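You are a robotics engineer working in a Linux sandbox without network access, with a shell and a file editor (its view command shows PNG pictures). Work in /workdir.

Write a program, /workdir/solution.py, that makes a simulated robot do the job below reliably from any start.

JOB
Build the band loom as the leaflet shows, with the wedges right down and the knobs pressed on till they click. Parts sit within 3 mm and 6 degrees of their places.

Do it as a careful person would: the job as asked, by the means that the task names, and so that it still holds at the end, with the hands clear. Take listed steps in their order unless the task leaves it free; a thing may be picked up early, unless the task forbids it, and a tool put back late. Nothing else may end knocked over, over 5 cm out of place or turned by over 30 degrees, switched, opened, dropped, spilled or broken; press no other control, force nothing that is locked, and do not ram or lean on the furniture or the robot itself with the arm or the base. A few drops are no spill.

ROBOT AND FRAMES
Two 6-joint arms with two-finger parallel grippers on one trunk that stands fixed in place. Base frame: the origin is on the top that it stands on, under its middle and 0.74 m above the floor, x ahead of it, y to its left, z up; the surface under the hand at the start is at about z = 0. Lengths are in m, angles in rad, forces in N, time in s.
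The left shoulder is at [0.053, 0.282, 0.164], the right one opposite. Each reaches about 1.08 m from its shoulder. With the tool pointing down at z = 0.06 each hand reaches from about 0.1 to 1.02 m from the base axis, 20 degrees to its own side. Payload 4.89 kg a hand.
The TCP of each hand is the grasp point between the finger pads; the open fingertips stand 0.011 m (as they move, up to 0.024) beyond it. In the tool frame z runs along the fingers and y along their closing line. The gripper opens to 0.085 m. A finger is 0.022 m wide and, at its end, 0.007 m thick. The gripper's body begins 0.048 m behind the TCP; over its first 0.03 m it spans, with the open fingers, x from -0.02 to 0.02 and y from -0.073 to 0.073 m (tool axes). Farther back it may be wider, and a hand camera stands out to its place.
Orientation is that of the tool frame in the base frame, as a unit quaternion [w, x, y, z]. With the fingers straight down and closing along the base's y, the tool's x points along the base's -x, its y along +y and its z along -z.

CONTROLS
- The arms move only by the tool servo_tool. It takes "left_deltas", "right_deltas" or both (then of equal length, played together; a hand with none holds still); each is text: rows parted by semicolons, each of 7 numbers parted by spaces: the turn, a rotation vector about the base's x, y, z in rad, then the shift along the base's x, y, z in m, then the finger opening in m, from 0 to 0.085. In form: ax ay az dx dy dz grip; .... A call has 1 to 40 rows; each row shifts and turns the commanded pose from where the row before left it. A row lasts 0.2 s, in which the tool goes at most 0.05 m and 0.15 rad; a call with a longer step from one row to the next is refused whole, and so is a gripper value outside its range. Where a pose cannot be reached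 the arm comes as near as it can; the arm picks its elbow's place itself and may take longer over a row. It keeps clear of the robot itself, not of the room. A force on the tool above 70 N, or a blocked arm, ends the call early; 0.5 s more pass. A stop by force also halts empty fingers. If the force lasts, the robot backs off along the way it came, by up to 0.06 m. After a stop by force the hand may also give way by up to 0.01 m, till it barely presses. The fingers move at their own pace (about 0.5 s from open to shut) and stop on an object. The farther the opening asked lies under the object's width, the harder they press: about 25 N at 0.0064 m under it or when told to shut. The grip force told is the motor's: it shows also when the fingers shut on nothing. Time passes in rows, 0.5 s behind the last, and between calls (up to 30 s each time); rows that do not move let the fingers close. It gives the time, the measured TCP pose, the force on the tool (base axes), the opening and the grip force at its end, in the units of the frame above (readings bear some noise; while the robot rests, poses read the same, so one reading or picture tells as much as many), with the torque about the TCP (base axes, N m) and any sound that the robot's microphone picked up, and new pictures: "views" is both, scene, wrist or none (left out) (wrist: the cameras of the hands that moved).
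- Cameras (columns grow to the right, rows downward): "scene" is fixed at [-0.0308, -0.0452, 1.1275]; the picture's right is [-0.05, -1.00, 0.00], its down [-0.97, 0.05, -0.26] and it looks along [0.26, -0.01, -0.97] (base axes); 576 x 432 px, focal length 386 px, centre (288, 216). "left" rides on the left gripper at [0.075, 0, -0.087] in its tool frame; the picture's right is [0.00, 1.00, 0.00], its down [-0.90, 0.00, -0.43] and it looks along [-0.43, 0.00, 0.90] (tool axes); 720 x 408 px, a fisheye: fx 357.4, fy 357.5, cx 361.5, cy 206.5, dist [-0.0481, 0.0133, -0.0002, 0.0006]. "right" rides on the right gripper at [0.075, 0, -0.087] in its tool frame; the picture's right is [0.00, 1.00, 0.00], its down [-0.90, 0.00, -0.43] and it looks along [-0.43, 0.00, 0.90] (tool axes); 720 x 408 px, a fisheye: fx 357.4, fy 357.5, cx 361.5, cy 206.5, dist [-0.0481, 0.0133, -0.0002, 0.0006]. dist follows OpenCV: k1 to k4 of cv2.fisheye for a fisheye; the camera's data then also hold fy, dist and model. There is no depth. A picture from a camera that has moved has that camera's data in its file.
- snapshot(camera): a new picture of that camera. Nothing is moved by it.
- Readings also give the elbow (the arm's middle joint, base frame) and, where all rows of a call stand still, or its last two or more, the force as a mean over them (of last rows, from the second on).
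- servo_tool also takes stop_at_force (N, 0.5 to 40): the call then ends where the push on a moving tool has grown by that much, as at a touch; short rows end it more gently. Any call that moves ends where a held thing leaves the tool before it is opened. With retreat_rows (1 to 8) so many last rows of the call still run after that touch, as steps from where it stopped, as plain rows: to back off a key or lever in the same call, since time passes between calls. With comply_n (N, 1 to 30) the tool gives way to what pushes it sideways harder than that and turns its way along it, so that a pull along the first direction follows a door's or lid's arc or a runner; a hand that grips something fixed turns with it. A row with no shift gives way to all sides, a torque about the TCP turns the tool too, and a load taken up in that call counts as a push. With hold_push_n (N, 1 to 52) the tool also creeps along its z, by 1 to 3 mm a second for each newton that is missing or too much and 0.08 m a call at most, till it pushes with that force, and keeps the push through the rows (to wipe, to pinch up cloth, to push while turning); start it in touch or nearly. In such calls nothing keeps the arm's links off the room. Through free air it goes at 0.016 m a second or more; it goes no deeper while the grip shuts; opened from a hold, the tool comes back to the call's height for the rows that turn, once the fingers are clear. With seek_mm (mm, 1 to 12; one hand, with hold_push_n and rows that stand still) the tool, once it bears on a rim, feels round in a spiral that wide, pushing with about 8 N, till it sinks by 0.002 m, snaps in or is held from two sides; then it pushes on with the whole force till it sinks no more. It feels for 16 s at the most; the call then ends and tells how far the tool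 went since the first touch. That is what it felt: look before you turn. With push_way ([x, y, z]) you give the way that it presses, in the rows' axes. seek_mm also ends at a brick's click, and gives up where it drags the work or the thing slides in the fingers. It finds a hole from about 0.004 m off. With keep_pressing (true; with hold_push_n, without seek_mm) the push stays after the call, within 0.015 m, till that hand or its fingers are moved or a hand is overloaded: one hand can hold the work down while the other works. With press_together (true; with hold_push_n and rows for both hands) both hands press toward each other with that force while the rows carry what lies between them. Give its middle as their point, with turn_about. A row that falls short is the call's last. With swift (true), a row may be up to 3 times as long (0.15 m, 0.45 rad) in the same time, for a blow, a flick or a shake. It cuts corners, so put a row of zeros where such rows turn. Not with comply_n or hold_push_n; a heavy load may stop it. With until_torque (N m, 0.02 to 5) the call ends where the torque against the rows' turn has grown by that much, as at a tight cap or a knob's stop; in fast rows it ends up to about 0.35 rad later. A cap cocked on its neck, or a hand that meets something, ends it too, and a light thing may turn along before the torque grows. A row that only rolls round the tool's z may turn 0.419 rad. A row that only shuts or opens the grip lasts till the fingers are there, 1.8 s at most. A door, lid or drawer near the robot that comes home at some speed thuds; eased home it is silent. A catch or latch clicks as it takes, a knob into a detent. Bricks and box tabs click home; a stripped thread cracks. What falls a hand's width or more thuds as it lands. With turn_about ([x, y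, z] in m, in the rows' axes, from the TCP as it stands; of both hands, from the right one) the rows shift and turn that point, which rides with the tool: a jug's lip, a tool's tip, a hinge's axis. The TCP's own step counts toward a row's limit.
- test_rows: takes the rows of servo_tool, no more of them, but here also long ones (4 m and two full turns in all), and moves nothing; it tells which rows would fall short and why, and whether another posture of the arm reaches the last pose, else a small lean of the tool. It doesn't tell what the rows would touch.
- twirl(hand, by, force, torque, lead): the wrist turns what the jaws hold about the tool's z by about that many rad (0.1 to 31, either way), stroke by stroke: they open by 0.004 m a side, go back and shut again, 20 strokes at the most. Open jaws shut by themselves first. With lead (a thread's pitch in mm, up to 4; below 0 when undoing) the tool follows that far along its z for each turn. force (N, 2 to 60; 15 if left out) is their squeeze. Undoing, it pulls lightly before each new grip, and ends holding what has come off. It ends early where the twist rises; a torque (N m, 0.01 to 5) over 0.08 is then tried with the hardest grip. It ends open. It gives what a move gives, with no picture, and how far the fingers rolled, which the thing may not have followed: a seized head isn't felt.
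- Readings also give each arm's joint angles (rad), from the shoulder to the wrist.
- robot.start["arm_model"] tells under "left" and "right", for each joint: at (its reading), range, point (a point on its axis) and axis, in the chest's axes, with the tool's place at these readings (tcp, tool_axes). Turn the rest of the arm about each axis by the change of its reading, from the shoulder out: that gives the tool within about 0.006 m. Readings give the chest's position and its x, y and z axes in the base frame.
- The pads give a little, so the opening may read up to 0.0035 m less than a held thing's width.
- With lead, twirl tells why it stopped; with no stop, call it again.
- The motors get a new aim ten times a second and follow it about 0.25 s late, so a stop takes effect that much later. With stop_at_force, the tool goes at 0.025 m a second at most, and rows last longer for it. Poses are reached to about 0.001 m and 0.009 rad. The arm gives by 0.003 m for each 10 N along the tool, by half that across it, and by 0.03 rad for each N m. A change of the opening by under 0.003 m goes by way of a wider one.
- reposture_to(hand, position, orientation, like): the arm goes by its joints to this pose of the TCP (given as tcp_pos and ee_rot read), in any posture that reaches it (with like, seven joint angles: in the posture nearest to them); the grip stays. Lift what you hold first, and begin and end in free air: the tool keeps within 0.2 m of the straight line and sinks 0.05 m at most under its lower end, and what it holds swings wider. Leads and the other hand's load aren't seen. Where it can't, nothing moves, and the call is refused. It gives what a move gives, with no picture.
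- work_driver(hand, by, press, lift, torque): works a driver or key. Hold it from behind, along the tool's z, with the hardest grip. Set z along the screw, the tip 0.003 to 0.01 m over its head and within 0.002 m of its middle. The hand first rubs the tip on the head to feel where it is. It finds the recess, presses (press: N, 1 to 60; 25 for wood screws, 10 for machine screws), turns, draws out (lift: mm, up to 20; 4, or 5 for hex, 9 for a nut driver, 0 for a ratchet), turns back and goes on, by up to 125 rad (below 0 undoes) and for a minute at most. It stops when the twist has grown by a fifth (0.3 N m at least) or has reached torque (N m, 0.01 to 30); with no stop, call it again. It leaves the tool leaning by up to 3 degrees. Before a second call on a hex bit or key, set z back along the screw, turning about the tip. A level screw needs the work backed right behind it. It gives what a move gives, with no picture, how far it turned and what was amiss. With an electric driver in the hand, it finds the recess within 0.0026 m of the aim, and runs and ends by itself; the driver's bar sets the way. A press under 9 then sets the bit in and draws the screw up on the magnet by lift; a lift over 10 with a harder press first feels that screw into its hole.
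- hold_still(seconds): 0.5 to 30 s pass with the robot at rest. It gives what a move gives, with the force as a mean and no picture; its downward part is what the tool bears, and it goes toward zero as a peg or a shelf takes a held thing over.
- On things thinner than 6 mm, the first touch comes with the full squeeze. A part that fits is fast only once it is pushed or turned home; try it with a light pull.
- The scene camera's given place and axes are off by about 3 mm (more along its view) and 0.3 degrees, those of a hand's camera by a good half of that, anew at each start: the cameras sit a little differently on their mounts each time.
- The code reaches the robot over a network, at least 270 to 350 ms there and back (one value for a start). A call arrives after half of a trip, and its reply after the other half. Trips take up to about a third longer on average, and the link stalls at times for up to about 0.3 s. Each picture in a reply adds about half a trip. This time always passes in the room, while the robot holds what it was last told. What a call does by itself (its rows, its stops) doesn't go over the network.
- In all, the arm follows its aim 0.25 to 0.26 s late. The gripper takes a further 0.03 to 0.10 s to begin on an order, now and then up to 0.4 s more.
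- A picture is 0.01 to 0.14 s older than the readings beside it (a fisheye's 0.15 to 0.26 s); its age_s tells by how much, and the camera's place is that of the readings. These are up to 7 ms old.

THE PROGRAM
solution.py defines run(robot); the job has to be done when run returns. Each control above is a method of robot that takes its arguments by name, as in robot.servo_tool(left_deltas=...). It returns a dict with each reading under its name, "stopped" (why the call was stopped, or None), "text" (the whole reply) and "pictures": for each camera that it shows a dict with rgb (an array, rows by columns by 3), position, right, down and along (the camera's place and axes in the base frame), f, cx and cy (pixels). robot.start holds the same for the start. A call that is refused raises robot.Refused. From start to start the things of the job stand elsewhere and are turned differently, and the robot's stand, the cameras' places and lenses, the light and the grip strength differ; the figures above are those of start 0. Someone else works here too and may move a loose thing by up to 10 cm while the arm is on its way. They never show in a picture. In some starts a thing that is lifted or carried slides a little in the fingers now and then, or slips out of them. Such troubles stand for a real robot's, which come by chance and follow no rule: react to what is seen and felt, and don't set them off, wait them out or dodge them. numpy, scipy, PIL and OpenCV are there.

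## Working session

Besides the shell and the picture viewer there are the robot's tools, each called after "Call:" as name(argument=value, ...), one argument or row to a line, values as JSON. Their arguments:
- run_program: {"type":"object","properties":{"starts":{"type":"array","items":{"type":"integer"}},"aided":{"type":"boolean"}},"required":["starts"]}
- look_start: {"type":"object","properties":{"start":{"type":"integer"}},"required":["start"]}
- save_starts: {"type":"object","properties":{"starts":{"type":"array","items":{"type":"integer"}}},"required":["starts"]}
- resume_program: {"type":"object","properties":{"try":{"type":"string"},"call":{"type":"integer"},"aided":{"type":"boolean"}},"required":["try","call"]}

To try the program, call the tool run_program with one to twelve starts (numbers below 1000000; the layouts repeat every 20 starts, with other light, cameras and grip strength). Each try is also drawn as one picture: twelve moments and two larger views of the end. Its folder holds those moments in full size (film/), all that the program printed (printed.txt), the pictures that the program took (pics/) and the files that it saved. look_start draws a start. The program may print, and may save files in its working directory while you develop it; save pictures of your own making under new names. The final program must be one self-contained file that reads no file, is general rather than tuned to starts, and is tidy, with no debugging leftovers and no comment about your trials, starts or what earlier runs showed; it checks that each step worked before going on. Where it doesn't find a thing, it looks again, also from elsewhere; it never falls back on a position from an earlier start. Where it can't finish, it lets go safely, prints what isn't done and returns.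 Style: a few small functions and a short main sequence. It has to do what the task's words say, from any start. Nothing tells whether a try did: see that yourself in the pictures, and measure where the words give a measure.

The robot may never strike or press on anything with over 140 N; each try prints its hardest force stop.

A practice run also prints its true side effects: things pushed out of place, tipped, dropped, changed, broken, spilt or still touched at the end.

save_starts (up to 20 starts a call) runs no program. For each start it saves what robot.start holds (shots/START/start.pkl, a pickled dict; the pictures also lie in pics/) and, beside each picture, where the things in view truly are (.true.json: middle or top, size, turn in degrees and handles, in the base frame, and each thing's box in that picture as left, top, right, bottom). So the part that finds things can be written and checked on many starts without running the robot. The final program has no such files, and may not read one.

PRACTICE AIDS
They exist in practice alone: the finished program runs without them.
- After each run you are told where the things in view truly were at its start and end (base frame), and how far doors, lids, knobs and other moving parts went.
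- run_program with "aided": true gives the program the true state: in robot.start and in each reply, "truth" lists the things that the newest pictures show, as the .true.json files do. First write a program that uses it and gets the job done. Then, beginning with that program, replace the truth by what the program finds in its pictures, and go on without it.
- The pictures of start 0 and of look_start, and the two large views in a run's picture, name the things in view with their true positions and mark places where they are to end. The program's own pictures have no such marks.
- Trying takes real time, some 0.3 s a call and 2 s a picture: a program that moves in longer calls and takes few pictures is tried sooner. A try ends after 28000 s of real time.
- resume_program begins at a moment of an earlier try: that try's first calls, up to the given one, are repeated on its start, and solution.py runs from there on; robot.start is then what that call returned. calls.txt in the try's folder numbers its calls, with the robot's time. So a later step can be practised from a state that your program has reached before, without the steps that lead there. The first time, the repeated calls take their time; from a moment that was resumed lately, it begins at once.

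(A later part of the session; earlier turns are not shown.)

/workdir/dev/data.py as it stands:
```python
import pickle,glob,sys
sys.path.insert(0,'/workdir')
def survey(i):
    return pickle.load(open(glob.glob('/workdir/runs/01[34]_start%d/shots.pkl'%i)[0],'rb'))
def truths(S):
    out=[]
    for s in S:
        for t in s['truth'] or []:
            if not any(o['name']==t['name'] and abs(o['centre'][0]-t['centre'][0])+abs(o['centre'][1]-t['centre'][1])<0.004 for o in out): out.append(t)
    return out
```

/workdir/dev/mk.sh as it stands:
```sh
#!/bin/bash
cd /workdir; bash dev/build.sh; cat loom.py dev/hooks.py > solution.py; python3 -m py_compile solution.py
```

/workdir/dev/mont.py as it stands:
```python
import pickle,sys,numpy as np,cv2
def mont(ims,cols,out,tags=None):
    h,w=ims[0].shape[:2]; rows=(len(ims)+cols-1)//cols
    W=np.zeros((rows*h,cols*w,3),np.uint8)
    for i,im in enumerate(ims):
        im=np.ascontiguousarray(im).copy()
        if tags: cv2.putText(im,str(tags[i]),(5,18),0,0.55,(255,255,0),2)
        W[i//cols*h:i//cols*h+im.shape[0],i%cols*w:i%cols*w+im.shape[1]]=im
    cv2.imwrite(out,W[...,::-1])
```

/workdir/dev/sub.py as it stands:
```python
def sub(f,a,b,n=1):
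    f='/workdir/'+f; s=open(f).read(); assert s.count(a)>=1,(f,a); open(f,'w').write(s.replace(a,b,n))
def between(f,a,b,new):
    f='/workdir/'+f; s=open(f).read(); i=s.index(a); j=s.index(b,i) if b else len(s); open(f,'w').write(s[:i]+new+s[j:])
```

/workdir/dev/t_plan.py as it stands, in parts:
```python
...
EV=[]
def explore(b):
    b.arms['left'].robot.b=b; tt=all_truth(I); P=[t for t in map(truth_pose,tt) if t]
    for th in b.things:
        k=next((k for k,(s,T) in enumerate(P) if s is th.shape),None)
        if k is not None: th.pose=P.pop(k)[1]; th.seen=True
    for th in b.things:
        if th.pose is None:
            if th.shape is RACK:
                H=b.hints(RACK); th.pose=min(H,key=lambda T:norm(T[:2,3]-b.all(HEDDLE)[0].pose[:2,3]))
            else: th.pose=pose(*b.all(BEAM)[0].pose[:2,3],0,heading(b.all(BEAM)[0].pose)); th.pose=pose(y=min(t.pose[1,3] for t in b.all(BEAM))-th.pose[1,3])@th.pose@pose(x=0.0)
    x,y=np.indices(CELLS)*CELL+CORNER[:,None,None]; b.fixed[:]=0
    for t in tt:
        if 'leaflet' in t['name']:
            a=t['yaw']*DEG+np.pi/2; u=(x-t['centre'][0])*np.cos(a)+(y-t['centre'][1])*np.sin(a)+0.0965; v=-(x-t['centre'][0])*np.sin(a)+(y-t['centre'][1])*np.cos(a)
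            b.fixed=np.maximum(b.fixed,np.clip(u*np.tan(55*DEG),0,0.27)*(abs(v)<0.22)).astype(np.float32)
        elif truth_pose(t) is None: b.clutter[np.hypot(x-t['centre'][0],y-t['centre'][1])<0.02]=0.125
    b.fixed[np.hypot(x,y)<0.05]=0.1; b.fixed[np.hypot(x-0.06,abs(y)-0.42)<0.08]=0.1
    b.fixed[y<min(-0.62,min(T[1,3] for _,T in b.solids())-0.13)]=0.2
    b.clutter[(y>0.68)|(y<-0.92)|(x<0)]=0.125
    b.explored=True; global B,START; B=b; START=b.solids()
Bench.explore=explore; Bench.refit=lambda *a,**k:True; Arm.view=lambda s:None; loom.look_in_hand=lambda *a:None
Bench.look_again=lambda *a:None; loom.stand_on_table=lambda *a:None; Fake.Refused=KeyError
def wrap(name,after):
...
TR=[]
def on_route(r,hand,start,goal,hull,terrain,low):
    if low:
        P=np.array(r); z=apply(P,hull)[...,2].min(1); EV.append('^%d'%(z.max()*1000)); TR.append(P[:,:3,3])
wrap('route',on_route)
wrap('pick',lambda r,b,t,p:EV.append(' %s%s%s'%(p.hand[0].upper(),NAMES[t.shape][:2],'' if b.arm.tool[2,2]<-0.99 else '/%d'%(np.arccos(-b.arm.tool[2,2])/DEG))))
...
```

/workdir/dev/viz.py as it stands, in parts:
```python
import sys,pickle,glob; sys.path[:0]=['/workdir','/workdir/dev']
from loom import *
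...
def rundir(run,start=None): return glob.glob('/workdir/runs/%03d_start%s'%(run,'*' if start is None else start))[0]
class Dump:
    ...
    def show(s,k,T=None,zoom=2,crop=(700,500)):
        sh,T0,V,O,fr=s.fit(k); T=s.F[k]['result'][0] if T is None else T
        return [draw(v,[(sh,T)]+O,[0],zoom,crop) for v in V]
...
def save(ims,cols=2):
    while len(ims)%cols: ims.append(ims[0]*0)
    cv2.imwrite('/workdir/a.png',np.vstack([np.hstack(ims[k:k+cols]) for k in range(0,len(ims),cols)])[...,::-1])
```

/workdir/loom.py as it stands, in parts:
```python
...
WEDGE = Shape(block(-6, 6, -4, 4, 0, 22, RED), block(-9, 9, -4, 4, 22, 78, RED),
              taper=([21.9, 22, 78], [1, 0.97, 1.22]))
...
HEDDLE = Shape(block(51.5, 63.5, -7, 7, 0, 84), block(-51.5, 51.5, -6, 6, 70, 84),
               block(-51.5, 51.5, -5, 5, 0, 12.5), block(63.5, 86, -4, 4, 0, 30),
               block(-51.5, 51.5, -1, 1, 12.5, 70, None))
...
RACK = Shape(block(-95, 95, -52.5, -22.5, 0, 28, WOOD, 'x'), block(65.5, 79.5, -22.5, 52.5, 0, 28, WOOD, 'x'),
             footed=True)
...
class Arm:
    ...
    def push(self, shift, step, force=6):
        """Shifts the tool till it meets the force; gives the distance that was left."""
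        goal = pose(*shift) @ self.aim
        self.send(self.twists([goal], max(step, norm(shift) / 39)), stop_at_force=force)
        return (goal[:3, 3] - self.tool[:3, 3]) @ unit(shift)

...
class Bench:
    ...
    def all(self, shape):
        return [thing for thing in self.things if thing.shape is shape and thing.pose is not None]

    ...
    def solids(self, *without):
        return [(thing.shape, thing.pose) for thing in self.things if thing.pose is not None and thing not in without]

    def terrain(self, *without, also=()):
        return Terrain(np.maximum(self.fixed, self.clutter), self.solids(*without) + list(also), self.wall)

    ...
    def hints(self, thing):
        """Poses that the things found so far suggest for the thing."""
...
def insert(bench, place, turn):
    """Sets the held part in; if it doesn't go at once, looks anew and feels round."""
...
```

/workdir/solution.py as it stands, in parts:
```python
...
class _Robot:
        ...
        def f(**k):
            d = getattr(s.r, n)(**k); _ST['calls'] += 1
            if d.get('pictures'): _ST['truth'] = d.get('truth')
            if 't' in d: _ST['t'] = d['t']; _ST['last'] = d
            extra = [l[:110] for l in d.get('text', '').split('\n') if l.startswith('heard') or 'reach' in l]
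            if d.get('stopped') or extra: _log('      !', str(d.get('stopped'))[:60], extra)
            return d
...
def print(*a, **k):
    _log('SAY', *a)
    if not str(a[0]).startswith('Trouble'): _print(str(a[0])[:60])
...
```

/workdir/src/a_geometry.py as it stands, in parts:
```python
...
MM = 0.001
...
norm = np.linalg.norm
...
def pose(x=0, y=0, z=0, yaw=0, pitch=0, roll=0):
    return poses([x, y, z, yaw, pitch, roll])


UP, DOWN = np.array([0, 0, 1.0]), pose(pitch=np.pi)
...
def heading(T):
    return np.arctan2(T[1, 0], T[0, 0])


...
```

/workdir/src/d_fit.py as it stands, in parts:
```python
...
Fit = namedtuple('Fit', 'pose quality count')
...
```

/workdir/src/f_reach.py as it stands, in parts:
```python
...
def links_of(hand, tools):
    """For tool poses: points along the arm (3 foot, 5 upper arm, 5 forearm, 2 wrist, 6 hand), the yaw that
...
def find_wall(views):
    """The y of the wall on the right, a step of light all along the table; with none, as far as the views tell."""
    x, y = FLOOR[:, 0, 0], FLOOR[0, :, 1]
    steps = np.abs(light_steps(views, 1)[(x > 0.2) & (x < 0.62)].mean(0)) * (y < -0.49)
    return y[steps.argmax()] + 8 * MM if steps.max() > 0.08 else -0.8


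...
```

```bash
cd /workdir && cat > /tmp/e.py <<'E'
import sys; sys.path.insert(0,'/workdir/dev')
from sub import *
sub('src/f_reach.py',"+ 8 * MM if steps.max() > 0.08","+ 0.01 if steps.max() > 0.06")
t='dev/t_plan.py'
sub(t,"H=b.hints(RACK); th.pose=min(H,key=lambda T:norm(T[:2,3]-b.all(HEDDLE)[0].pose[:2,3]))","H=b.all(HEDDLE)[0].pose; th.pose=min([pose(*H[:2,3],0,heading(H)+k)@pose(y=-.0325) for k in (0,np.pi)],key=lambda T:norm((T@pose(y=-.0375))[:2,3]-np.mean([w.pose[:2,3] for w in b.all(WEDGE)],0)))")
sub(t,"    b.fixed[y<min(-0.62,min(T[1,3] for _,T in b.solids())-0.13)]=0.2\n","    b.wall=[t['centre'][1] for t in tt if t['name']=='yarn peg'][0]-1.06+0.004; b.fixed[y<b.wall]=0.1\n")
sub(t,"loom.look_in_hand=lambda *a:None","loom.look_in_hand=lambda *a:None; loom.fit=lambda s,T,*a:Fit(T,1,1)")
sub(t,"def on_route(r,hand,start,goal,hull,terrain,low):\n","def on_route(r,hand,start,goal,hull,terrain,low):\n    c=links_of(hand,np.array(r))[0][:,3:,1].min()-terrain.wall\n    if c<0.062: EV.append('[WALL %d]'%(c*1000))\n")
sub(t,"loom.stand_on_table=lambda *a:None","loom.stand_on_table=lambda a:a.push(-8*MM*UP,2*MM)")
E
python3 /tmp/e.py && bash dev/mk.sh && cd dev && (OMP_NUM_THREADS=1 timeout 570 python3 t_plan.py 17 1 3 4 7 2 5 0 6 8 > /tmp/p1.txt 2>&1 & OMP_NUM_THREADS=1 timeout 570 python3 t_plan.py 18 10 12 15 11 16 9 13 19 14 > /tmp/p2.txt 2>&1; wait); cat /tmp/p1.txt /tmp/p2.txt | grep -v "loom is built" | cut -c1-330
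```

```text
        ~~~~~~^^^
  File "/workdir/layouts.py", line 5, in things
    for t in json.load(open(f'shots/{i}/pics/000_{c}.true.json'))['things']:
                       ~~~~^^^^^^^^^^^^^^^^^^^^^^^^^^^^^^^^^^^^^
FileNotFoundError: [Errno 2] No such file or directory: 'shots/17/pics/000_scene.true.json'

17  | 0 calls 0 rows 0s
Traceback (most recent call last):
  File "/workdir/dev/t_plan.py", line 78, in <module>
    for s,T in START: shape_on(im,s,T,(0,150,0))
               ^^^^^
NameError: name 'START' is not defined
        ~~~~~~^^^
  File "/workdir/layouts.py", line 5, in things
    for t in json.load(open(f'shots/{i}/pics/000_{c}.true.json'))['things']:
                       ~~~~^^^^^^^^^^^^^^^^^^^^^^^^^^^^^^^^^^^^^
FileNotFoundError: [Errno 2] No such file or directory: 'shots/18/pics/000_scene.true.json'

18  | 0 calls 0 rows 0s
Traceback (most recent call last):
  File "/workdir/dev/t_plan.py", line 78, in <module>
    for s,T in START: shape_on(im,s,T,(0,150,0))
               ^^^^^
NameError: name 'START' is not defined
```

```bash
cd /workdir && (OMP_NUM_THREADS=1 timeout 570 python3 dev/t_plan.py 17 1 3 4 7 2 5 0 6 8 > /tmp/p1.txt 2>&1 & OMP_NUM_THREADS=1 timeout 570 python3 dev/t_plan.py 18 10 12 15 11 16 9 13 19 14 > /tmp/p2.txt 2>&1; wait); cat /tmp/p1.txt /tmp/p2.txt | grep -v "loom is built" | cut -c1-330 | uniq -c
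```

```text
      1 17 site 0,0,0 Rkn/44^28* Lkn/44^27* Lsi^10 Lsi^41 Lwe^74 Lwe^74 Lwe^77 Lwe/20^76 Lbe^79 Lbe^79 Rkn^27 Lkn^33 Lhe^103 Lsh/19^37* Rsh^137 | 159 calls 1509 rows 64s
      1 1 site 0,0,0 Rkn/45^27* Rsi^10 Lsi^10 Lwe^74 Lwe^74 Lwe^77 Lwe^75 Rbe^81 Rbe^102 Rkn^27 Rkn^28* Lkn/44^27 Lhe^79 Rsh^83 | 151 calls 1344 rows 56s
      1 3 site 36,-36,-11 Rba Rkn/45^27* Rsi^10 Lsi^11 Lwe^74 Lwe^74 Lwe^78 Lwe/20^78 Rbe^79 Rbe^100 Rkn/45^33 Lkn^33 Lhe^102 Rsh^81 | 152 calls 1397 rows 58s
      1 4 site 0,0,0 Rkn/44^54* Rsi^12 Lsi^10 Lwe^74 Lwe^74 Lwe/20^76 Lwe/45^77 Rbe^101 Rbe^81 Rkn^33 Lkn/44^40 Lhe/20^80 Rsh/19^115 | 142 calls 1257 rows 50s
      1 7 site -45,-12,-10 Lba Rsi^10 Lsi/19^92 Lwe^74 Lwe^74 Lwe^78 Lwe^78 Lbe^81 Lbe^78 Lkn/44^33 Rkn/45^28* Rkn^33 Lhe^80 Rsh/40^107* Rsh^138 | 159 calls 1465 rows 63s
      1 2 site 26,32,-1 Rba Lsi^40 Rsi^8 Lwe^74 Lwe^79 Lwe^74 Lwe/20^75 Rbe^87 Rbe^103 Rkn/44^33 Lkn/45^28* Lkn^78 Lhe^103 Rsh/20^137 | 154 calls 1400 rows 55s
      1 5 site 82,-12,0 Rba Rsi^26 Rsi^40 Lwe^74 Lwe^76 Lwe^75 Lwe^74 Rbe^81 Rbe/19^99 Rkn/45^33 Lkn/44^33 Lhe^104 Rsh^89 | 145 calls 1479 rows 60s
      1 0 site -3,28,1 Rba Rsi^9 Lsi^16 Lwe^74 Lwe^74 Lwe^78 Lwe^78 Rbe/20^83 Rbe/19^79 Rkn/45^27 Lkn^28* Lkn/45^28* Lkn^98 Lhe^102 Rsh/20^101 | 159 calls 1408 rows 68s
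      1 6 site 0,0,0 Rsi^41 Rsi^10 Lwe^74 Lwe^74 Lwe^78 Lwe^77 Rbe^84 Rbe/20^101 Rkn^27* Rkn/45^27 Lkn/45^28* Lkn^76 Lhe^103 Rsh^135 | 153 calls 1410 rows 60s
      1 18 site 47,-32,4 Lba Lsi^110 Lsi^38 Lwe^75 Lwe^75 Lwe^79 Lwe^74 Lbe^85 Lbe^102 Rkn/44^27* Lkn^27 Rkn/45^28* Lkn^76 Lhe/19^103 Lsh/19^37* Rsh^138 | 170 calls 1628 rows 65s
      1 10 site 0,0,0 Lkn/45^27* Lsi^24 Rsi^9 Lwe^76 Lwe^75 Lwe^74 Lwe^76 Rbe^83 Rbe^102 Lkn^32 Lkn/45^28* Lkn^76 Lhe/19^105 Rsh/20^28* Rsh^135 | 164 calls 1612 rows 59s
      1 12 site 36,26,-19 Lba Lsi^40 Lsi/19^24 Lwe^75 Lwe^74 Lwe^74 Lwe^75 Lbe^80 Lbe^100 Rkn/45^33 Lkn/44^27 Lhe^103 Rsh^86 | 143 calls 1316 rows 53s
      1 15 site -11,-19,0 Lba Rsi^10 Lsi^36 Lwe^74 Lwe^74 Lwe^78 Lwe^78 Rbe^81 Rbe^79 Rkn/44^33 Lkn/44^74 Lhe^97 Rsh/20^101 | 144 calls 1312 rows 49s
      1 11 site 35,12,17 Lba Rkn/44^28* Rkn/44^40* Rsi^40 Lsi^74 Lwe^75 Lwe^79 Lwe^74 Lwe^75 Rbe/19^82 Rbe/19^101 Rkn^33 Rkn^80 Lhe^105 Rsh/19^137 | 162 calls 1565 rows 67s
      1 16 site 0,0,0 Rkn/44^28* Rkn/44^35* Lsi^9 Rsi^38 Lwe^76 Lwe^75 Lwe^74 Lwe^74 Lbe^88 Lbe^100 Rkn^33 Rkn^98 Lhe^105 Rsh/20^138 | 154 calls 1502 rows 58s
      1 9 site 0,28,25 Lba Lsi^9 Rsi^26 Lwe^74 Lwe^74 Lwe^75 Lwe^76 Rbe/19^102 Rbe/19^79 Rkn/44^27 Lkn/44^28* Lkn^33 Lhe^102 Rsh^81 | 154 calls 1539 rows 61s
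      1 13 site 91,63,-10 Rba Rkn/44^37* Rsi^9 Lsi^9 Lwe^76 Lwe^75 Lwe^74 Lwe^74 Rbe/20^80 Rbe/20^100 Rkn/45^33 Lkn/45^66* Lkn^27 Lhe^105 Rsh/39^27* Rsh^86 | 168 calls 1516 rows 68s
      1 19 site 3,39,22 Lba Lsi^10 Rsi^39 Lwe^74 Lwe^74 Lwe/19^77 Lwe/20^96 Rbe^80 Rbe^100 Lkn/45^74 Rkn^29* Rkn/44^27 Lhe/20^102 Rsh/19^80 | 154 calls 1463 rows 60s
```

Call:
run_program(
  starts=[60,61,62,63,64,74,77,68],
  aided=true,
)

```text
start 60: the program ran to its end; ended at 2315 s after 742 calls; force stops 0; side effects: none; picture: runs/023_start60/film.png
truly, at the start (base frame, m): loom base middle [0.29, -0.06, 0.016], turned -102.0 degrees; loom side middle [0.296, 0.104, 0.033], turned -99.0 degrees; loom side middle [0.335, -0.229, 0.033], turned -88.0 degrees; loom wedge middle [0.159, 0.182, 0.045], turned -83.0 degrees; loom wedge middle [0.208, 0.188, 0.045], turned -83.0 degrees; loom wedge middle [0.258, 0.194, 0.045], turned -83.0 degrees; loom wedge middle [0.308, 0.2, 0.045], turned -83.0 degrees; heddle middle [0.225, 0.26, 0.05], turned 7.0 degrees; loom beam middle [0.318, -0.287, 0.02], turned -89.0 degrees; loom beam middle [0.319, -0.342, 0.02], turned -89.0 degrees; stick shuttle middle [0.269, -0.504, 0.014], turned 4.0 degrees; beam knob middle [0.441, 0.007, 0.008], turned -9.0 degrees; beam knob middle [0.463, -0.137, 0.008], turned -81.0 degrees; loom leaflet middle [0.599, -0.07, 0.133], turned -90.0 degrees; yarn peg middle [0.43, 0.38, 0.058], turned -90.0 degrees; yarn peg middle [0.37, 0.38, 0.058], turned -90.0 degrees
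truly, at the end (base frame, m): loom base middle [0.295, -0.039, 0.016], turned -105.0 degrees; loom side middle [0.315, 0.031, 0.033], turned -105.0 degrees; loom side middle [0.277, -0.109, 0.033], turned -104.0 degrees; loom wedge middle [0.306, -0.129, 0.049], turned -105.0 degrees; loom wedge middle [0.24, -0.112, 0.049], turned -104.0 degrees; loom wedge middle [0.35, 0.034, 0.049], turned -105.0 degrees; loom wedge middle [0.284, 0.051, 0.049], turned -105.0 degrees; heddle middle [0.296, -0.04, 0.082], turned 75.0 degrees; loom beam middle [0.382, -0.072, 0.052], turned -15.0 degrees; loom beam middle [0.205, -0.022, 0.052], turned -15.0 degrees; stick shuttle middle [0.226, -0.024, 0.07], turned 75.0 degrees; beam knob middle [0.183, -0.104, 0.052], turned 165.0 degrees; beam knob middle [0.361, -0.153, 0.052], turned 165.0 degrees; yarn peg middle [0.43, 0.38, 0.058], turned -90.0 degrees; yarn peg middle [0.37, 0.38, 0.058], turned -90.0 degrees; yarn peg middle [0.31, 0.38, 0.058], turned -90.0 degrees
Not done: shuttle not in place.

start 61: the program ran to its end; ended at 1085 s after 370 calls; force stops 0; side effects: none; picture: runs/023_start61/film.png
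truly, at the start (base frame, m): loom base middle [0.301, 0.046, 0.016], turned -95.0 degrees; loom side middle [0.283, 0.209, 0.033], turned -82.0 degrees; loom side middle [0.338, -0.13, 0.033], turned -90.0 degrees; loom wedge middle [0.283, 0.289, 0.045], turned -72.0 degrees; loom wedge middle [0.331, 0.305, 0.045], turned -72.0 degrees; loom wedge middle [0.378, 0.32, 0.045], turned -72.0 degrees; loom wedge middle [0.426, 0.336, 0.045], turned -72.0 degrees; heddle middle [0.333, 0.379, 0.05], turned 18.0 degrees; loom beam middle [0.378, -0.217, 0.02], turned -109.0 degrees; loom beam middle [0.359, -0.269, 0.02], turned -109.0 degrees; stick shuttle middle [0.35, -0.322, 0.023], turned -19.0 degrees; beam knob middle [0.427, 0.048, 0.008], turned 115.0 degrees; beam knob middle [0.45, -0.024, 0.008], turned -94.0 degrees; loom leaflet middle [0.605, 0.065, 0.133], turned -89.0 degrees; yarn peg middle [0.43, 0.48, 0.058], turned -90.0 degrees; yarn peg middle [0.37, 0.48, 0.058], turned -90.0 degrees
truly, at the end (base frame, m): loom base middle [0.28, 0.04, 0.016], turned -94.0 degrees; loom side middle [0.284, 0.113, 0.033], turned -94.0 degrees; loom side middle [0.275, -0.033, 0.033], turned -93.0 degrees; loom wedge middle [0.24, -0.042, 0.049], turned -93.0 degrees; loom wedge middle [0.251, 0.126, 0.049], turned -94.0 degrees; loom wedge middle [0.319, 0.121, 0.049], turned -94.0 degrees; loom wedge middle [0.308, -0.047, 0.049], turned -94.0 degrees; heddle middle [0.28, 0.039, 0.082], turned 87.0 degrees; loom beam middle [0.371, 0.025, 0.052], turned -4.0 degrees; loom beam middle [0.187, 0.04, 0.052], turned -3.0 degrees; stick shuttle middle [0.218, 0.042, 0.061], turned -93.0 degrees; beam knob middle [0.183, -0.045, 0.052], turned 177.0 degrees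; beam knob middle [0.365, -0.06, 0.052], turned -4.0 degrees; yarn peg middle [0.43, 0.48, 0.058], turned -90.0 degrees; yarn peg middle [0.37, 0.48, 0.058], turned -90.0 degrees; yarn peg middle [0.31, 0.48, 0.058], turned -90.0 degrees
The loom is built.

start 62: the program ran to its end; ended at 2474 s after 1154 calls; force stops 0; side effects: none; picture: runs/023_start62/film.png
truly, at the start (base frame, m): loom base middle [0.241, -0.025, 0.016], turned -172.0 degrees; loom side middle [0.252, 0.135, 0.033], turned -87.0 degrees; loom side middle [0.225, -0.163, 0.033], turned -97.0 degrees; loom wedge middle [0.223, 0.242, 0.045], turned -105.0 degrees; loom wedge middle [0.271, 0.23, 0.045], turned -105.0 degrees; loom wedge middle [0.32, 0.217, 0.045], turned -105.0 degrees; loom wedge middle [0.368, 0.205, 0.045], turned -105.0 degrees; heddle middle [0.313, 0.291, 0.05], turned -15.0 degrees; loom beam middle [0.346, -0.245, 0.02], turned -90.0 degrees; loom beam middle [0.347, -0.3, 0.02], turned -90.0 degrees; stick shuttle middle [0.339, -0.45, 0.014], turned 19.0 degrees; beam knob middle [0.433, 0.076, 0.008], turned -81.0 degrees; beam knob middle [0.425, -0.127, 0.008], turned 177.0 degrees; loom leaflet middle [0.604, -0.045, 0.133], turned -86.0 degrees; beam holder middle [0.355, -0.297, 0.013], turned -90.0 degrees; yarn peg middle [0.43, 0.43, 0.058], turned -90.0 degrees
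truly, at the end (base frame, m): loom base middle [0.245, -0.06, 0.016], turned -173.0 degrees; loom side middle [0.317, -0.05, 0.033], turned 7.0 degrees; loom side middle [0.173, -0.069, 0.033], turned -173.0 degrees; loom wedge middle [0.166, -0.105, 0.049], turned 7.0 degrees; loom wedge middle [0.333, -0.082, 0.049], turned -173.0 degrees; loom wedge middle [0.157, -0.037, 0.049], turned -173.0 degrees; loom wedge middle [0.325, -0.015, 0.049], turned -173.0 degrees; heddle middle [0.246, -0.059, 0.082], turned 8.0 degrees; loom beam middle [0.246, -0.152, 0.052], turned -82.0 degrees; loom beam middle [0.228, 0.031, 0.052], turned -83.0 degrees; stick shuttle middle [0.349, -0.463, 0.014], turned 20.0 degrees; beam knob middle [0.144, 0.02, 0.052], turned 97.0 degrees; beam knob middle [0.161, -0.164, 0.052], turned -82.0 degrees; yarn peg middle [0.43, 0.43, 0.058], turned -90.0 degrees; yarn peg middle [0.37, 0.43, 0.058], turned -90.0 degrees; yarn peg middle [0.31, 0.43, 0.058], turned -90.0 degrees
Not done: shuttle not in place.

start 63: the program ran to its end; ended at 1102 s after 360 calls; force stops 0; side effects: none; picture: runs/023_start63/film.png
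truly, at the start (base frame, m): loom base middle [0.193, 0.031, 0.016], turned 112.0 degrees; loom side middle [0.325, 0.185, 0.033], turned -90.0 degrees; loom side middle [0.315, -0.138, 0.033], turned -87.0 degrees; loom wedge middle [0.223, 0.233, 0.045], turned -90.0 degrees; loom wedge middle [0.273, 0.233, 0.045], turned -90.0 degrees; loom wedge middle [0.323, 0.233, 0.045], turned -90.0 degrees; loom wedge middle [0.373, 0.234, 0.045], turned -90.0 degrees; heddle middle [0.297, 0.303, 0.05], turned 0.0 degrees; loom beam middle [0.316, -0.223, 0.02], turned -70.0 degrees; loom beam middle [0.335, -0.275, 0.02], turned -70.0 degrees; stick shuttle middle [0.361, -0.322, 0.023], turned 20.0 degrees; beam knob middle [0.365, 0.082, 0.008], turned -108.0 degrees; beam knob middle [0.343, 0.0, 0.008], turned 99.0 degrees; loom leaflet middle [0.602, 0.064, 0.133], turned -90.0 degrees; yarn peg middle [0.43, 0.48, 0.058], turned -90.0 degrees; yarn peg middle [0.37, 0.48, 0.058], turned -90.0 degrees
truly, at the end (base frame, m): loom base middle [0.223, -0.007, 0.016], turned 98.0 degrees; loom side middle [0.212, 0.065, 0.033], turned -82.0 degrees; loom side middle [0.234, -0.079, 0.033], turned -81.0 degrees; loom wedge middle [0.202, -0.096, 0.049], turned -81.0 degrees; loom wedge middle [0.27, -0.085, 0.049], turned -81.0 degrees; loom wedge middle [0.245, 0.081, 0.049], turned -82.0 degrees; loom wedge middle [0.178, 0.071, 0.049], turned -82.0 degrees; heddle middle [0.223, -0.008, 0.082], turned -82.0 degrees; loom beam middle [0.312, 0.016, 0.052], turned -171.0 degrees; loom beam middle [0.131, -0.015, 0.052], turned -172.0 degrees; stick shuttle middle [0.357, -0.311, 0.028], turned 20.0 degrees; beam knob middle [0.3, 0.1, 0.052], turned -171.0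 degrees; beam knob middle [0.119, 0.069, 0.052], turned 8.0 degrees; yarn peg middle [0.43, 0.48, 0.058], turned -90.0 degrees; yarn peg middle [0.37, 0.48, 0.058], turned -90.0 degrees; yarn peg middle [0.31, 0.48, 0.058], turned -90.0 degrees
Not done: shuttle not in place.

start 64: the program ran to its end; ended at 925 s after 295 calls; force stops 0; side effects: none; picture: runs/023_start64/film.png
truly, at the start (base frame, m): loom base middle [0.285, 0.023, 0.016], turned -79.0 degrees; loom side middle [0.3, 0.212, 0.033], turned -89.0 degrees; loom side middle [0.325, -0.125, 0.033], turned -90.0 degrees; loom wedge middle [0.177, 0.306, 0.045], turned -102.0 degrees; loom wedge middle [0.226, 0.295, 0.045], turned -102.0 degrees; loom wedge middle [0.275, 0.285, 0.045], turned -102.0 degrees; loom wedge middle [0.324, 0.274, 0.045], turned -102.0 degrees; heddle middle [0.265, 0.358, 0.05], turned -12.0 degrees; loom beam middle [0.329, -0.183, 0.02], turned -96.0 degrees; loom beam middle [0.322, -0.238, 0.02], turned -96.0 degrees; stick shuttle middle [0.227, -0.397, 0.014], turned -168.0 degrees; beam knob middle [0.417, 0.145, 0.008], turned 180.0 degrees; beam knob middle [0.419, -0.029, 0.008], turned -98.0 degrees; loom leaflet middle [0.584, 0.07, 0.133], turned -91.0 degrees; yarn peg middle [0.43, 0.48, 0.058], turned -90.0 degrees; yarn peg middle [0.37, 0.48, 0.058], turned -90.0 degrees
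truly, at the end (base frame, m): loom base middle [0.297, 0.065, 0.016], turned -92.0 degrees; loom side middle [0.299, 0.138, 0.033], turned -92.0 degrees; loom side middle [0.294, -0.008, 0.033], turned -93.0 degrees; loom wedge middle [0.26, -0.018, 0.049], turned -92.0 degrees; loom wedge middle [0.328, -0.021, 0.049], turned -92.0 degrees; loom wedge middle [0.266, 0.15, 0.049], turned -94.0 degrees; loom wedge middle [0.334, 0.147, 0.049], turned -93.0 degrees; heddle middle [0.296, 0.066, 0.082], turned -92.0 degrees; loom beam middle [0.204, 0.06, 0.052], turned -2.0 degrees; loom beam middle [0.388, 0.051, 0.052], turned -2.0 degrees; stick shuttle middle [0.231, -0.369, 0.006], turned -176.0 degrees; beam knob middle [0.201, -0.025, 0.052], turned 178.0 degrees; beam knob middle [0.384, -0.034, 0.052], turned 178.0 degrees; yarn peg middle [0.43, 0.48, 0.058], turned -90.0 degrees; yarn peg middle [0.37, 0.48, 0.058], turned -90.0 degrees; yarn peg middle [0.31, 0.48, 0.058], turned -90.0 degrees
Not done: shuttle not in place.

start 74: the program ran to its end; ended at 1544 s after 629 calls; force stops 0; side effects: none; picture: runs/023_start74/film.png
truly, at the start (base frame, m): loom base middle [0.27, -0.357, 0.016], turned -166.0 degrees; loom side middle [0.27, -0.201, 0.033], turned -96.0 degrees; loom side middle [0.419, -0.584, 0.033], turned 8.0 degrees; loom wedge middle [0.152, -0.117, 0.045], turned -88.0 degrees; loom wedge middle [0.201, -0.115, 0.045], turned -88.0 degrees; loom wedge middle [0.251, -0.113, 0.045], turned -88.0 degrees; loom wedge middle [0.301, -0.112, 0.045], turned -88.0 degrees; heddle middle [0.224, -0.045, 0.05], turned 2.0 degrees; loom beam middle [0.206, -0.58, 0.02], turned -87.0 degrees; loom beam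 middle [0.21, -0.635, 0.02], turned -87.0 degrees; stick shuttle middle [0.259, -0.786, 0.014], turned 26.0 degrees; beam knob middle [0.43, -0.336, 0.008], turned -72.0 degrees; beam knob middle [0.444, -0.411, 0.008], turned 50.0 degrees; yarn peg middle [0.43, 0.08, 0.058], turned -90.0 degrees; loom leaflet middle [0.6, -0.395, 0.133], turned -91.0 degrees; yarn peg middle [0.37, 0.08, 0.058], turned -90.0 degrees
truly, at the end (base frame, m): loom base middle [0.323, -0.333, 0.016], turned 86.0 degrees; loom side middle [0.327, -0.261, 0.033], turned -94.0 degrees; loom side middle [0.318, -0.406, 0.033], turned 86.0 degrees; loom wedge middle [0.284, -0.415, 0.049], turned -94.0 degrees; loom wedge middle [0.352, -0.42, 0.049], turned -94.0 degrees; loom wedge middle [0.295, -0.247, 0.049], turned -94.0 degrees; loom wedge middle [0.363, -0.252, 0.049], turned -94.0 degrees; heddle middle [0.323, -0.335, 0.082], turned 87.0 degrees; loom beam middle [0.232, -0.319, 0.052], turned 176.0 degrees; loom beam middle [0.415, -0.331, 0.052], turned 176.0 degrees; stick shuttle middle [0.385, -0.337, 0.061], turned 87.0 degrees; beam knob middle [0.421, -0.246, 0.052], turned 176.0 degrees; beam knob middle [0.237, -0.234, 0.052], turned 176.0 degrees; loom leaflet middle [0.6, -0.395, 0.133], turned -91.0 degrees; swift leaflet middle [0.609, 0.4, 0.133], turned -90.0 degrees; studded swift foot middle [0.32, 0.4, 0.017], turned -45.0 degrees
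The loom is built.

start 77: the program ran to its end; ended at 1655 s after 399 calls; force stops 0; side effects: none; picture: runs/023_start77/film.png
truly, at the start (base frame, m): loom base middle [0.291, 0.102, 0.016], turned -90.0 degrees; loom side middle [0.173, 0.182, 0.033], turned 4.0 degrees; loom side middle [0.248, -0.06, 0.033], turned 84.0 degrees; loom wedge middle [0.293, 0.363, 0.045], turned -109.0 degrees; loom wedge middle [0.34, 0.347, 0.045], turned -109.0 degrees; loom wedge middle [0.388, 0.331, 0.045], turned -109.0 degrees; loom wedge middle [0.435, 0.315, 0.045], turned -109.0 degrees; heddle middle [0.386, 0.405, 0.05], turned -19.0 degrees; loom beam middle [0.208, -0.157, 0.02], turned -85.0 degrees; loom beam middle [0.212, -0.212, 0.02], turned -85.0 degrees; stick shuttle middle [0.343, -0.377, 0.014], turned -26.0 degrees; beam knob middle [0.423, 0.17, 0.008], turned -152.0 degrees; beam knob middle [0.404, -0.009, 0.008], turned -115.0 degrees; yarn peg middle [0.43, 0.53, 0.058], turned -90.0 degrees; loom leaflet middle [0.597, 0.022, 0.133], turned -93.0 degrees; yarn peg middle [0.37, 0.53, 0.058], turned -90.0 degrees
truly, at the end (base frame, m): loom base middle [0.365, 0.114, 0.016], turned -95.0 degrees; loom side middle [0.173, 0.182, 0.033], turned 4.0 degrees; loom side middle [0.359, 0.042, 0.033], turned 85.0 degrees; loom wedge middle [0.293, 0.363, 0.045], turned -109.0 degrees; loom wedge middle [0.34, 0.347, 0.045], turned -109.0 degrees; loom wedge middle [0.388, 0.331, 0.045], turned -109.0 degrees; loom wedge middle [0.435, 0.315, 0.045], turned -109.0 degrees; heddle middle [0.386, 0.405, 0.05], turned -19.0 degrees; loom beam middle [0.208, -0.157, 0.02], turned -85.0 degrees; loom beam middle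 [0.212, -0.212, 0.02], turned -85.0 degrees; stick shuttle middle [0.343, -0.377, 0.014], turned -26.0 degrees; beam knob middle [0.351, -0.23, 0.02], turned 164.0 degrees; beam knob middle [0.401, -0.13, 0.008], turned -109.0 degrees; wedge holder middle [0.376, 0.374, 0.014], turned -109.0 degrees; yarn peg middle [0.43, 0.53, 0.058], turned -90.0 degrees; yarn peg middle [0.37, 0.53, 0.058], turned -90.0 degrees
Not done: side not in place, wedge not in place, wedge not i

start 68: the program ran to its end; ended at 562 s after 146 calls; force stops 0; side effects: none; picture: runs/023_start68/film.png
truly, at the start (base frame, m): loom base middle [0.295, -0.258, 0.016], turned -89.0 degrees; loom side middle [0.119, -0.23, 0.033], turned 37.0 degrees; loom side middle [0.294, -0.418, 0.033], turned 94.0 degrees; loom wedge middle [0.234, -0.01, 0.045], turned -87.0 degrees; loom wedge middle [0.284, -0.007, 0.045], turned -87.0 degrees; loom wedge middle [0.334, -0.004, 0.045], turned -87.0 degrees; loom wedge middle [0.383, -0.001, 0.045], turned -87.0 degrees; heddle middle [0.305, 0.064, 0.05], turned 3.0 degrees; loom beam middle [0.309, -0.48, 0.02], turned -94.0 degrees; loom beam middle [0.305, -0.535, 0.02], turned -94.0 degrees; stick shuttle middle [0.454, -0.661, 0.014], turned 173.0 degrees; beam knob middle [0.436, -0.134, 0.008], turned -168.0 degrees; beam knob middle [0.421, -0.248, 0.008], turned -70.0 degrees; wedge holder middle [0.306, 0.032, 0.014], turned -87.0 degrees; yarn peg middle [0.37, 0.18, 0.058], turned -90.0 degrees; yarn peg middle [0.43, 0.18, 0.058], turned -90.0 degrees
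truly, at the end (base frame, m): loom base middle [0.308, -0.208, 0.016], turned -16.0 degrees; loom side middle [0.119, -0.23, 0.033], turned 37.0 degrees; loom side middle [0.377, -0.228, 0.033], turned 164.0 degrees; loom wedge middle [0.234, -0.01, 0.045], turned -87.0 degrees; loom wedge middle [0.284, -0.007, 0.045], turned -87.0 degrees; loom wedge middle [0.334, -0.004, 0.045], turned -87.0 degrees; loom wedge middle [0.383, -0.001, 0.045], turned -87.0 degrees; heddle middle [0.305, 0.064, 0.05], turned 3.0 degrees; loom beam middle [0.309, -0.48, 0.02], turned -94.0 degrees; loom beam middle [0.305, -0.535, 0.02], turned -94.0 degrees; stick shuttle middle [0.454, -0.661, 0.014], turned 173.0 degrees; beam knob middle [0.434, -0.078, 0.02], turned 141.0 degrees; beam knob middle [0.474, -0.569, 0.02], turned 6.0 degrees; axle post middle [0.43, 0.24, 0.059], turned -90.0 degrees; yarn peg middle [0.43, 0.18, 0.058], turned -90.0 degrees; yarn peg middle [0.37, 0.18, 0.058], turned -90.0 degrees
Not done: side not in place, wedge not in place, wedge not i
```

```bash
cd /workdir; for s in 60 61 62 63 64 74 77 68; do echo == $s; grep "SAY" runs/023_start$s/log.txt | cut -c1-90 | sed 's/SAY Trouble: //' | tr '\n' ' '; echo; done; for s in 61 64 63; do echo == $s; grep -A32 -m1 "PICK shuttle" runs/023_start$s/log.txt | cut -c1-120; done
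```

```text
== 60
[334] the loom is not where it was. [369] the shuttle does not sit in its place. [441] the loom is not where it was. [542] the shuttle does not sit in its place. [584] the loom is not where it was. [617] there is no way to move the shuttle. [644] there is no way to move the shuttle. [673] there is no way to move the shuttle. [679] there is no way to move the shuttle. [707] there is no way to move the shuttle. [735] no good spot was found for the shuttle. [741] no good spot was found for the shuttle. [742] SAY Not done: shuttle not in place. 
== 61
[264] the shuttle does not sit in its place. [293] there is no way to move the shuttle. [370] SAY The loom is built. 
== 62
[293] the shuttle does not go in. [371] the shuttle does not go in. [448] the shuttle does not go in. [526] the shuttle does not go in. [604] the shuttle does not go in. [682] the shuttle does not go in. [760] the shuttle does not go in. [838] the shuttle does not go in. [916] the shuttle does not go in. [994] the shuttle does not go in. [1071] the shuttle does not go in. [1149] the shuttle does not go in. [1154] SAY Not done: shuttle not in place. 
== 63
[159] the beam is not where it was. [169] the beam is not where it was. [194] the fingers met something on their way to the knob. [217] the knob does not sit in its place. [282] the fingers met something on their way to the heddle. [314] the loom is not where it was. [324] there is no way to move the shuttle. [331] there is no way to move the shuttle. [338] there is no way to move the shuttle. [345] there is no way to move the shuttle. [352] there is no way to move the shuttle. [359] no good spot was found for the shuttle. [360] SAY Not done: shuttle not in place. 
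== 64
[222] the loom is not where it was. [232] there is no way to move the shuttle. [239] there is no way to move the shuttle. [246] there is no way to move the shuttle. [253] there is no way to move the shuttle. [259] the right arm fell short. [265] there is no way to move the shuttle. [267] the right arm fell short. [274] no good spot was found for the shuttle. [281] no good spot was found for the shuttle. [288] no good spot was found for the shuttle. [294] the right arm fell short. [295] SAY Not done: shuttle not in place. 
== 74
[41] there is no way to drag the base. [49] the knob is not where it was. [346] the loom is not where it was. [423] the shuttle does not go in. [500] the shuttle does not go in. [517] the shuttle slipped out of the hand. [591] the shuttle does not go in. [629] SAY The loom is built. 
== 77
[90] there is no way to move the side. [118] there is no way to move the side. [146] there is no way to move the side. [174] there is no way to move the side. [202] there is no way to move the side. [230] no good spot was found for the side. [258] no good spot was found for the side. [286] no good spot was found for the side. [314] no good spot was found for the side. [342] no good spot was found for the side. [370] no good spot was found for the side. [398] no good spot was found for the side. [399] SAY Not done: side not in place, wedge not in place, wedge not in place, wedge not i 
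== 68
[81] there is no way to move the side. [87] there is no way to move the side. [91] the right arm fell short. [97] there is no way to move the side. [103] the right arm fell short. [109] there is no way to move the side. [116] there is no way to move the side. [118] the right arm fell short. [124] no good spot was found for the side. [131] no good spot was found for the side. [138] no good spot was found for the side. [145] no good spot was found for the side. [146] SAY Not done: side not in place, wedge not in place, wedge not in place, wedge not i 
== 61
[225] PICK shuttle right at 350 -323 10 lean 0 cost 6.6 t=628 cpu=130
[228]     fit#74 pick shuttle v60 q0.51 n129 d 0.7 -1.1 0.0 / 0.0 0.0 -0.2 err 1 -1 0
[230]     push 40 left 1.0 f -0.8 0.8 1.0
[231]     grip 0 -> 11.3
[232]   insert 0 -62 46
[233]     fit#75 loom_f loom v61 q0.35 n880 d -1.3 0.6 0.0 / 0.0 0.0 -0.5 err 1 -1 0
[233]     fit#76 notch side v61 q0.49 n184 d -0.6 0.2 -0.0 / 0.0 0.0 -0.2 err 0 -1 -0
[233]     fit#77 notch side v61 q0.31 n47 d -0.2 -0.2 -0.0 / 0.0 0.0 -0.1 err 0 1 -0
[234]     bring 0.1 2.8 7.4 -1.5 0.7 0.2
[235]       ! stopped in row 4 (right hand): the force on the tool changed []
[235]     push 27 left 22.5 f 0.7 -0.3 -0.7
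[236]     bring 0.1 2.8 -1.1 -0.5 0.3 0.4
[237]     fit#78 loom_f loom v62 q0.34 n823 d -0.2 -0.1 0.0 / 0.0 0.0 -0.0 err 1 -1 0
[237]     fit#79 notch side v62 q0.51 n178 d -0.5 0.1 0.0 / 0.0 0.0 -0.2 err 0 -1 -0
[237]     fit#80 notch side v62 q0.23 n12 d -0.1 -0.0 0.0 / 0.0 0.0 -0.0 err 1 1 -0
[238]     bring 0.1 2.8 -2.2 0.3 0.3 -0.6
[239]       ! stopped in row 4 (right hand): the force on the tool changed []
[239]     push 28 left 23.6 f -0.1 0.1 0.9
[240]     bring 0.1 2.8 -2.2 -0.2 0.1 -0.1
[241]     fit#81 loom_f loom v63 q0.34 n815 d 0.1 0.0 0.0 / 0.0 0.0 -0.0 err 1 -1 0
[241]     fit#82 notch side v63 q0.47 n180 d -0.5 0.2 0.0 / 0.0 0.0 -0.2 err 1 -1 0
[241]     fit#83 notch side v63 q0.26 n15 d -0.0 -0.0 0.0 / 0.0 0.0 -0.0 err 1 1 0
[242]     bring 0.1 2.8 -2.9 0.3 -0.1 -0.1
[243]       ! stopped in row 4 (right hand): the force on the tool changed []
[243]     push 27 left 23.1 f -0.4 -0.4 1.7
[244]     bring -5.7 -2.6 5.6 -0.5 -0.8 -0.1
[245]     fit#84 loom_f loom v64 q0.35 n812 d 0.1 -0.0 0.0 / 0.0 0.0 0.0 err 1 -1 0
[245]     fit#85 notch side v64 q0.50 n185 d -0.4 0.2 -0.0 / 0.0 0.0 -0.2 err 1 -1 -0
[245]     fit#86 notch side v64 q0.36 n11 d -0.0 -0.0 0.0 / 0.0 0.0 -0.0 err 1 1 0
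[246]     bring -5.7 -2.6 5.2 -1.1 -0.4 -0.0
[247]       ! stopped in row 10 (right hand): the force on the tool change []
[247]     push 27 left 13.9 f -0.4 0.3 0.0
[248]     bring 4.3 1.3 -3.2 0.7 -0.1 -0.3
== 64
[214] PICK shuttle right at 227 -398 0 lean 20 cost 8.7 t=588 cpu=127
[217]     fit#76 pick shuttle v58 q0.52 n82 d 1.3 0.5 0.0 / 0.0 0.0 0.1 err 2 0 -0
[219]     push 40 left 0.1 f 0.3 -0.7 0.5
[220]     grip 0 -> 11.1
[221]   insert 0 -62 46
[222]     fit#77 loom_f loom v59 q0.14 n895 d -7.3 -1.8 -0.0 / 0.0 0.0 -2.3 err -14 -39 -1
[222] SAY Trouble: the loom is not where it was.
[224]       ! stopped in row 3 (right hand): the force on the tool changed []
[224]     push 31 left 29.1 f 6.6 13.5 1.7
[225]       ! None ["right hand out of reach, approached as far as the arm can: row 1 (row 1: the arm can't take that po
[225]     grip 22 -> 21.7
[232]   search shuttle q0.56 n378 at 232 -383 6 err 0 -1 0
[232] ASIDE shuttle
[232] SAY Trouble: there is no way to move the shuttle.
[239]   search shuttle q0.47 n411 at 233 -381 6 err 1 1 0
[239] ASIDE shuttle
[239] SAY Trouble: there is no way to move the shuttle.
[246]   search shuttle q0.45 n434 at 230 -356 6 err 0 -1 0
[246] ASIDE shuttle
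[246] SAY Trouble: there is no way to move the shuttle.
[253]   search shuttle q0.43 n436 at 232 -382 6 err 0 1 0
[253] ASIDE shuttle
[253] SAY Trouble: there is no way to move the shuttle.
[259]       ! None ["right hand out of reach, approached as far as the arm can: row 1 (row 1: the arm would meet the rob
[259] SAY Trouble: the right arm fell short.
[265]   search shuttle q0.51 n371 at 230 -356 6 err 0 -1 0
[265] ASIDE shuttle
[265] SAY Trouble: there is no way to move the shuttle.
[266]       ! None ["right hand out of reach, approached as far as the arm can: row 9 (row 9: the arm would meet the rob
[267] SAY Trouble: the right arm fell short.
[274]   search shuttle q0.50 n405 at 233 -383 6 err 1 -1 0
[274] ASIDE shuttle
[274] SAY Trouble: no good spot was found for the shuttle.
== 63
[306] PICK shuttle right at 359 -323 10 lean 0 cost 6.1 t=876 cpu=169
[309]     fit#99 pick shuttle v85 q0.51 n136 d 0.2 -1.1 -0.0 / 0.0 0.0 0.2 err -2 -0 0
[311]     push 40 left 0.2 f 0.0 0.4 0.6
[312]     grip 0 -> 11.3
[313]   insert 0 -62 46
[314]     fit#100 loom_f loom v86 q0.28 n998 d -0.1 1.4 0.0 / 0.0 0.0 -0.1 err -2 -1 0
[314] SAY Trouble: the loom is not where it was.
[316]       ! stopped in row 7 (right hand): the force on the tool changed []
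[316]     push 31 left 17.6 f 0.7 0.7 -0.1
[317]     grip 22 -> 22.2
[324]     fit#101 locate beam cradle v87,89,88 q0.49 n899 d 0.0 -2.5 0.0 / 0.0 0.0 -0.1 err -1 -3 -1
[324]   search shuttle q0.39 n421 at 360 -323 33 err -2 0 2
[324] ASIDE shuttle
[324] SAY Trouble: there is no way to move the shuttle.
[331]     fit#102 locate beam cradle v91,90,92 q0.54 n785 d 0.1 0.0 0.0 / 0.0 0.0 -0.0 err -1 -3 -1
[331]   search shuttle q0.43 n391 at 360 -324 29 err -2 -0 -0
[331] ASIDE shuttle
[331] SAY Trouble: there is no way to move the shuttle.
[338]     fit#103 locate beam cradle v93,94,95 q0.51 n768 d 0.0 -0.1 0.0 / 0.0 0.0 -0.1 err -1 -3 -1
[338]   search shuttle q0.42 n355 at 361 -323 28 err -1 0 0
[338] ASIDE shuttle
[338] SAY Trouble: there is no way to move the shuttle.
[345]     fit#104 locate beam cradle v97,96,98 q0.56 n761 d -0.0 0.3 0.0 / 0.0 0.0 0.0 err -1 -3 -1
[345]   search shuttle q0.46 n377 at 361 -324 25 err -0 -0 -3
[345] ASIDE shuttle
[345] SAY Trouble: there is no way to move the shuttle.
[352]     fit#105 locate beam cradle v100,101,99 q0.53 n840 d -0.0 -0.3 -0.0 / 0.0 0.0 0.1 err -1 -3 -1
[352]   search shuttle q0.42 n351 at 361 -323 25 err -1 0 -3
[352] ASIDE shuttle
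[352] SAY Trouble: there is no way to move the shuttle.
[359]     fit#106 locate beam cradle v103,102,104 q0.50 n745 d -0.1 0.3 0.0 / 0.0 0.0 -0.0 err -0 -3 -1
[359]   search shuttle q0.43 n349 at 361 -324 25 err -1 -1 -3
[359] ASIDE shuttle
```

```bash
cd /workdir && rm -f a.png; ls -l --time-style=full-iso runs/023_start60/solution.py runs/023_start68/film.png solution.py | cut -c24-90; cat > /tmp/v.py <<'E'
import sys; sys.path.insert(0,'/workdir/dev')
from viz import *
A=Dump(rundir(23,61));B=Dump(rundir(23,63));C=Dump(rundir(23,64));E=Dump(rundir(23,62))
k=[i for i,f in enumerate(E.F) if f['shape']=='loom' and len(f['places'])==11]
print(k[:5])
ims=[A.show(75,zoom=1.25,crop=(900,510))[0],B.show(100,zoom=1.25,crop=(900,510))[0],C.show(77,zoom=1.25,crop=(900,510))[0],E.show(k[1],zoom=1.25,crop=(900,510))[0]]
save(ims,2)
E
OMP_NUM_THREADS=1 python3 /tmp/v.py
```

```text
t   82027 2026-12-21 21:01:58.820543981 +0000 runs/023_start60/solu
t 1562201 1970-01-01 00:00:00.000000000 +0000 runs/023_start68/film
t   82027 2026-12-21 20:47:02.756730048 +0000 solution.py
[75, 78, 81, 84, 87]
```

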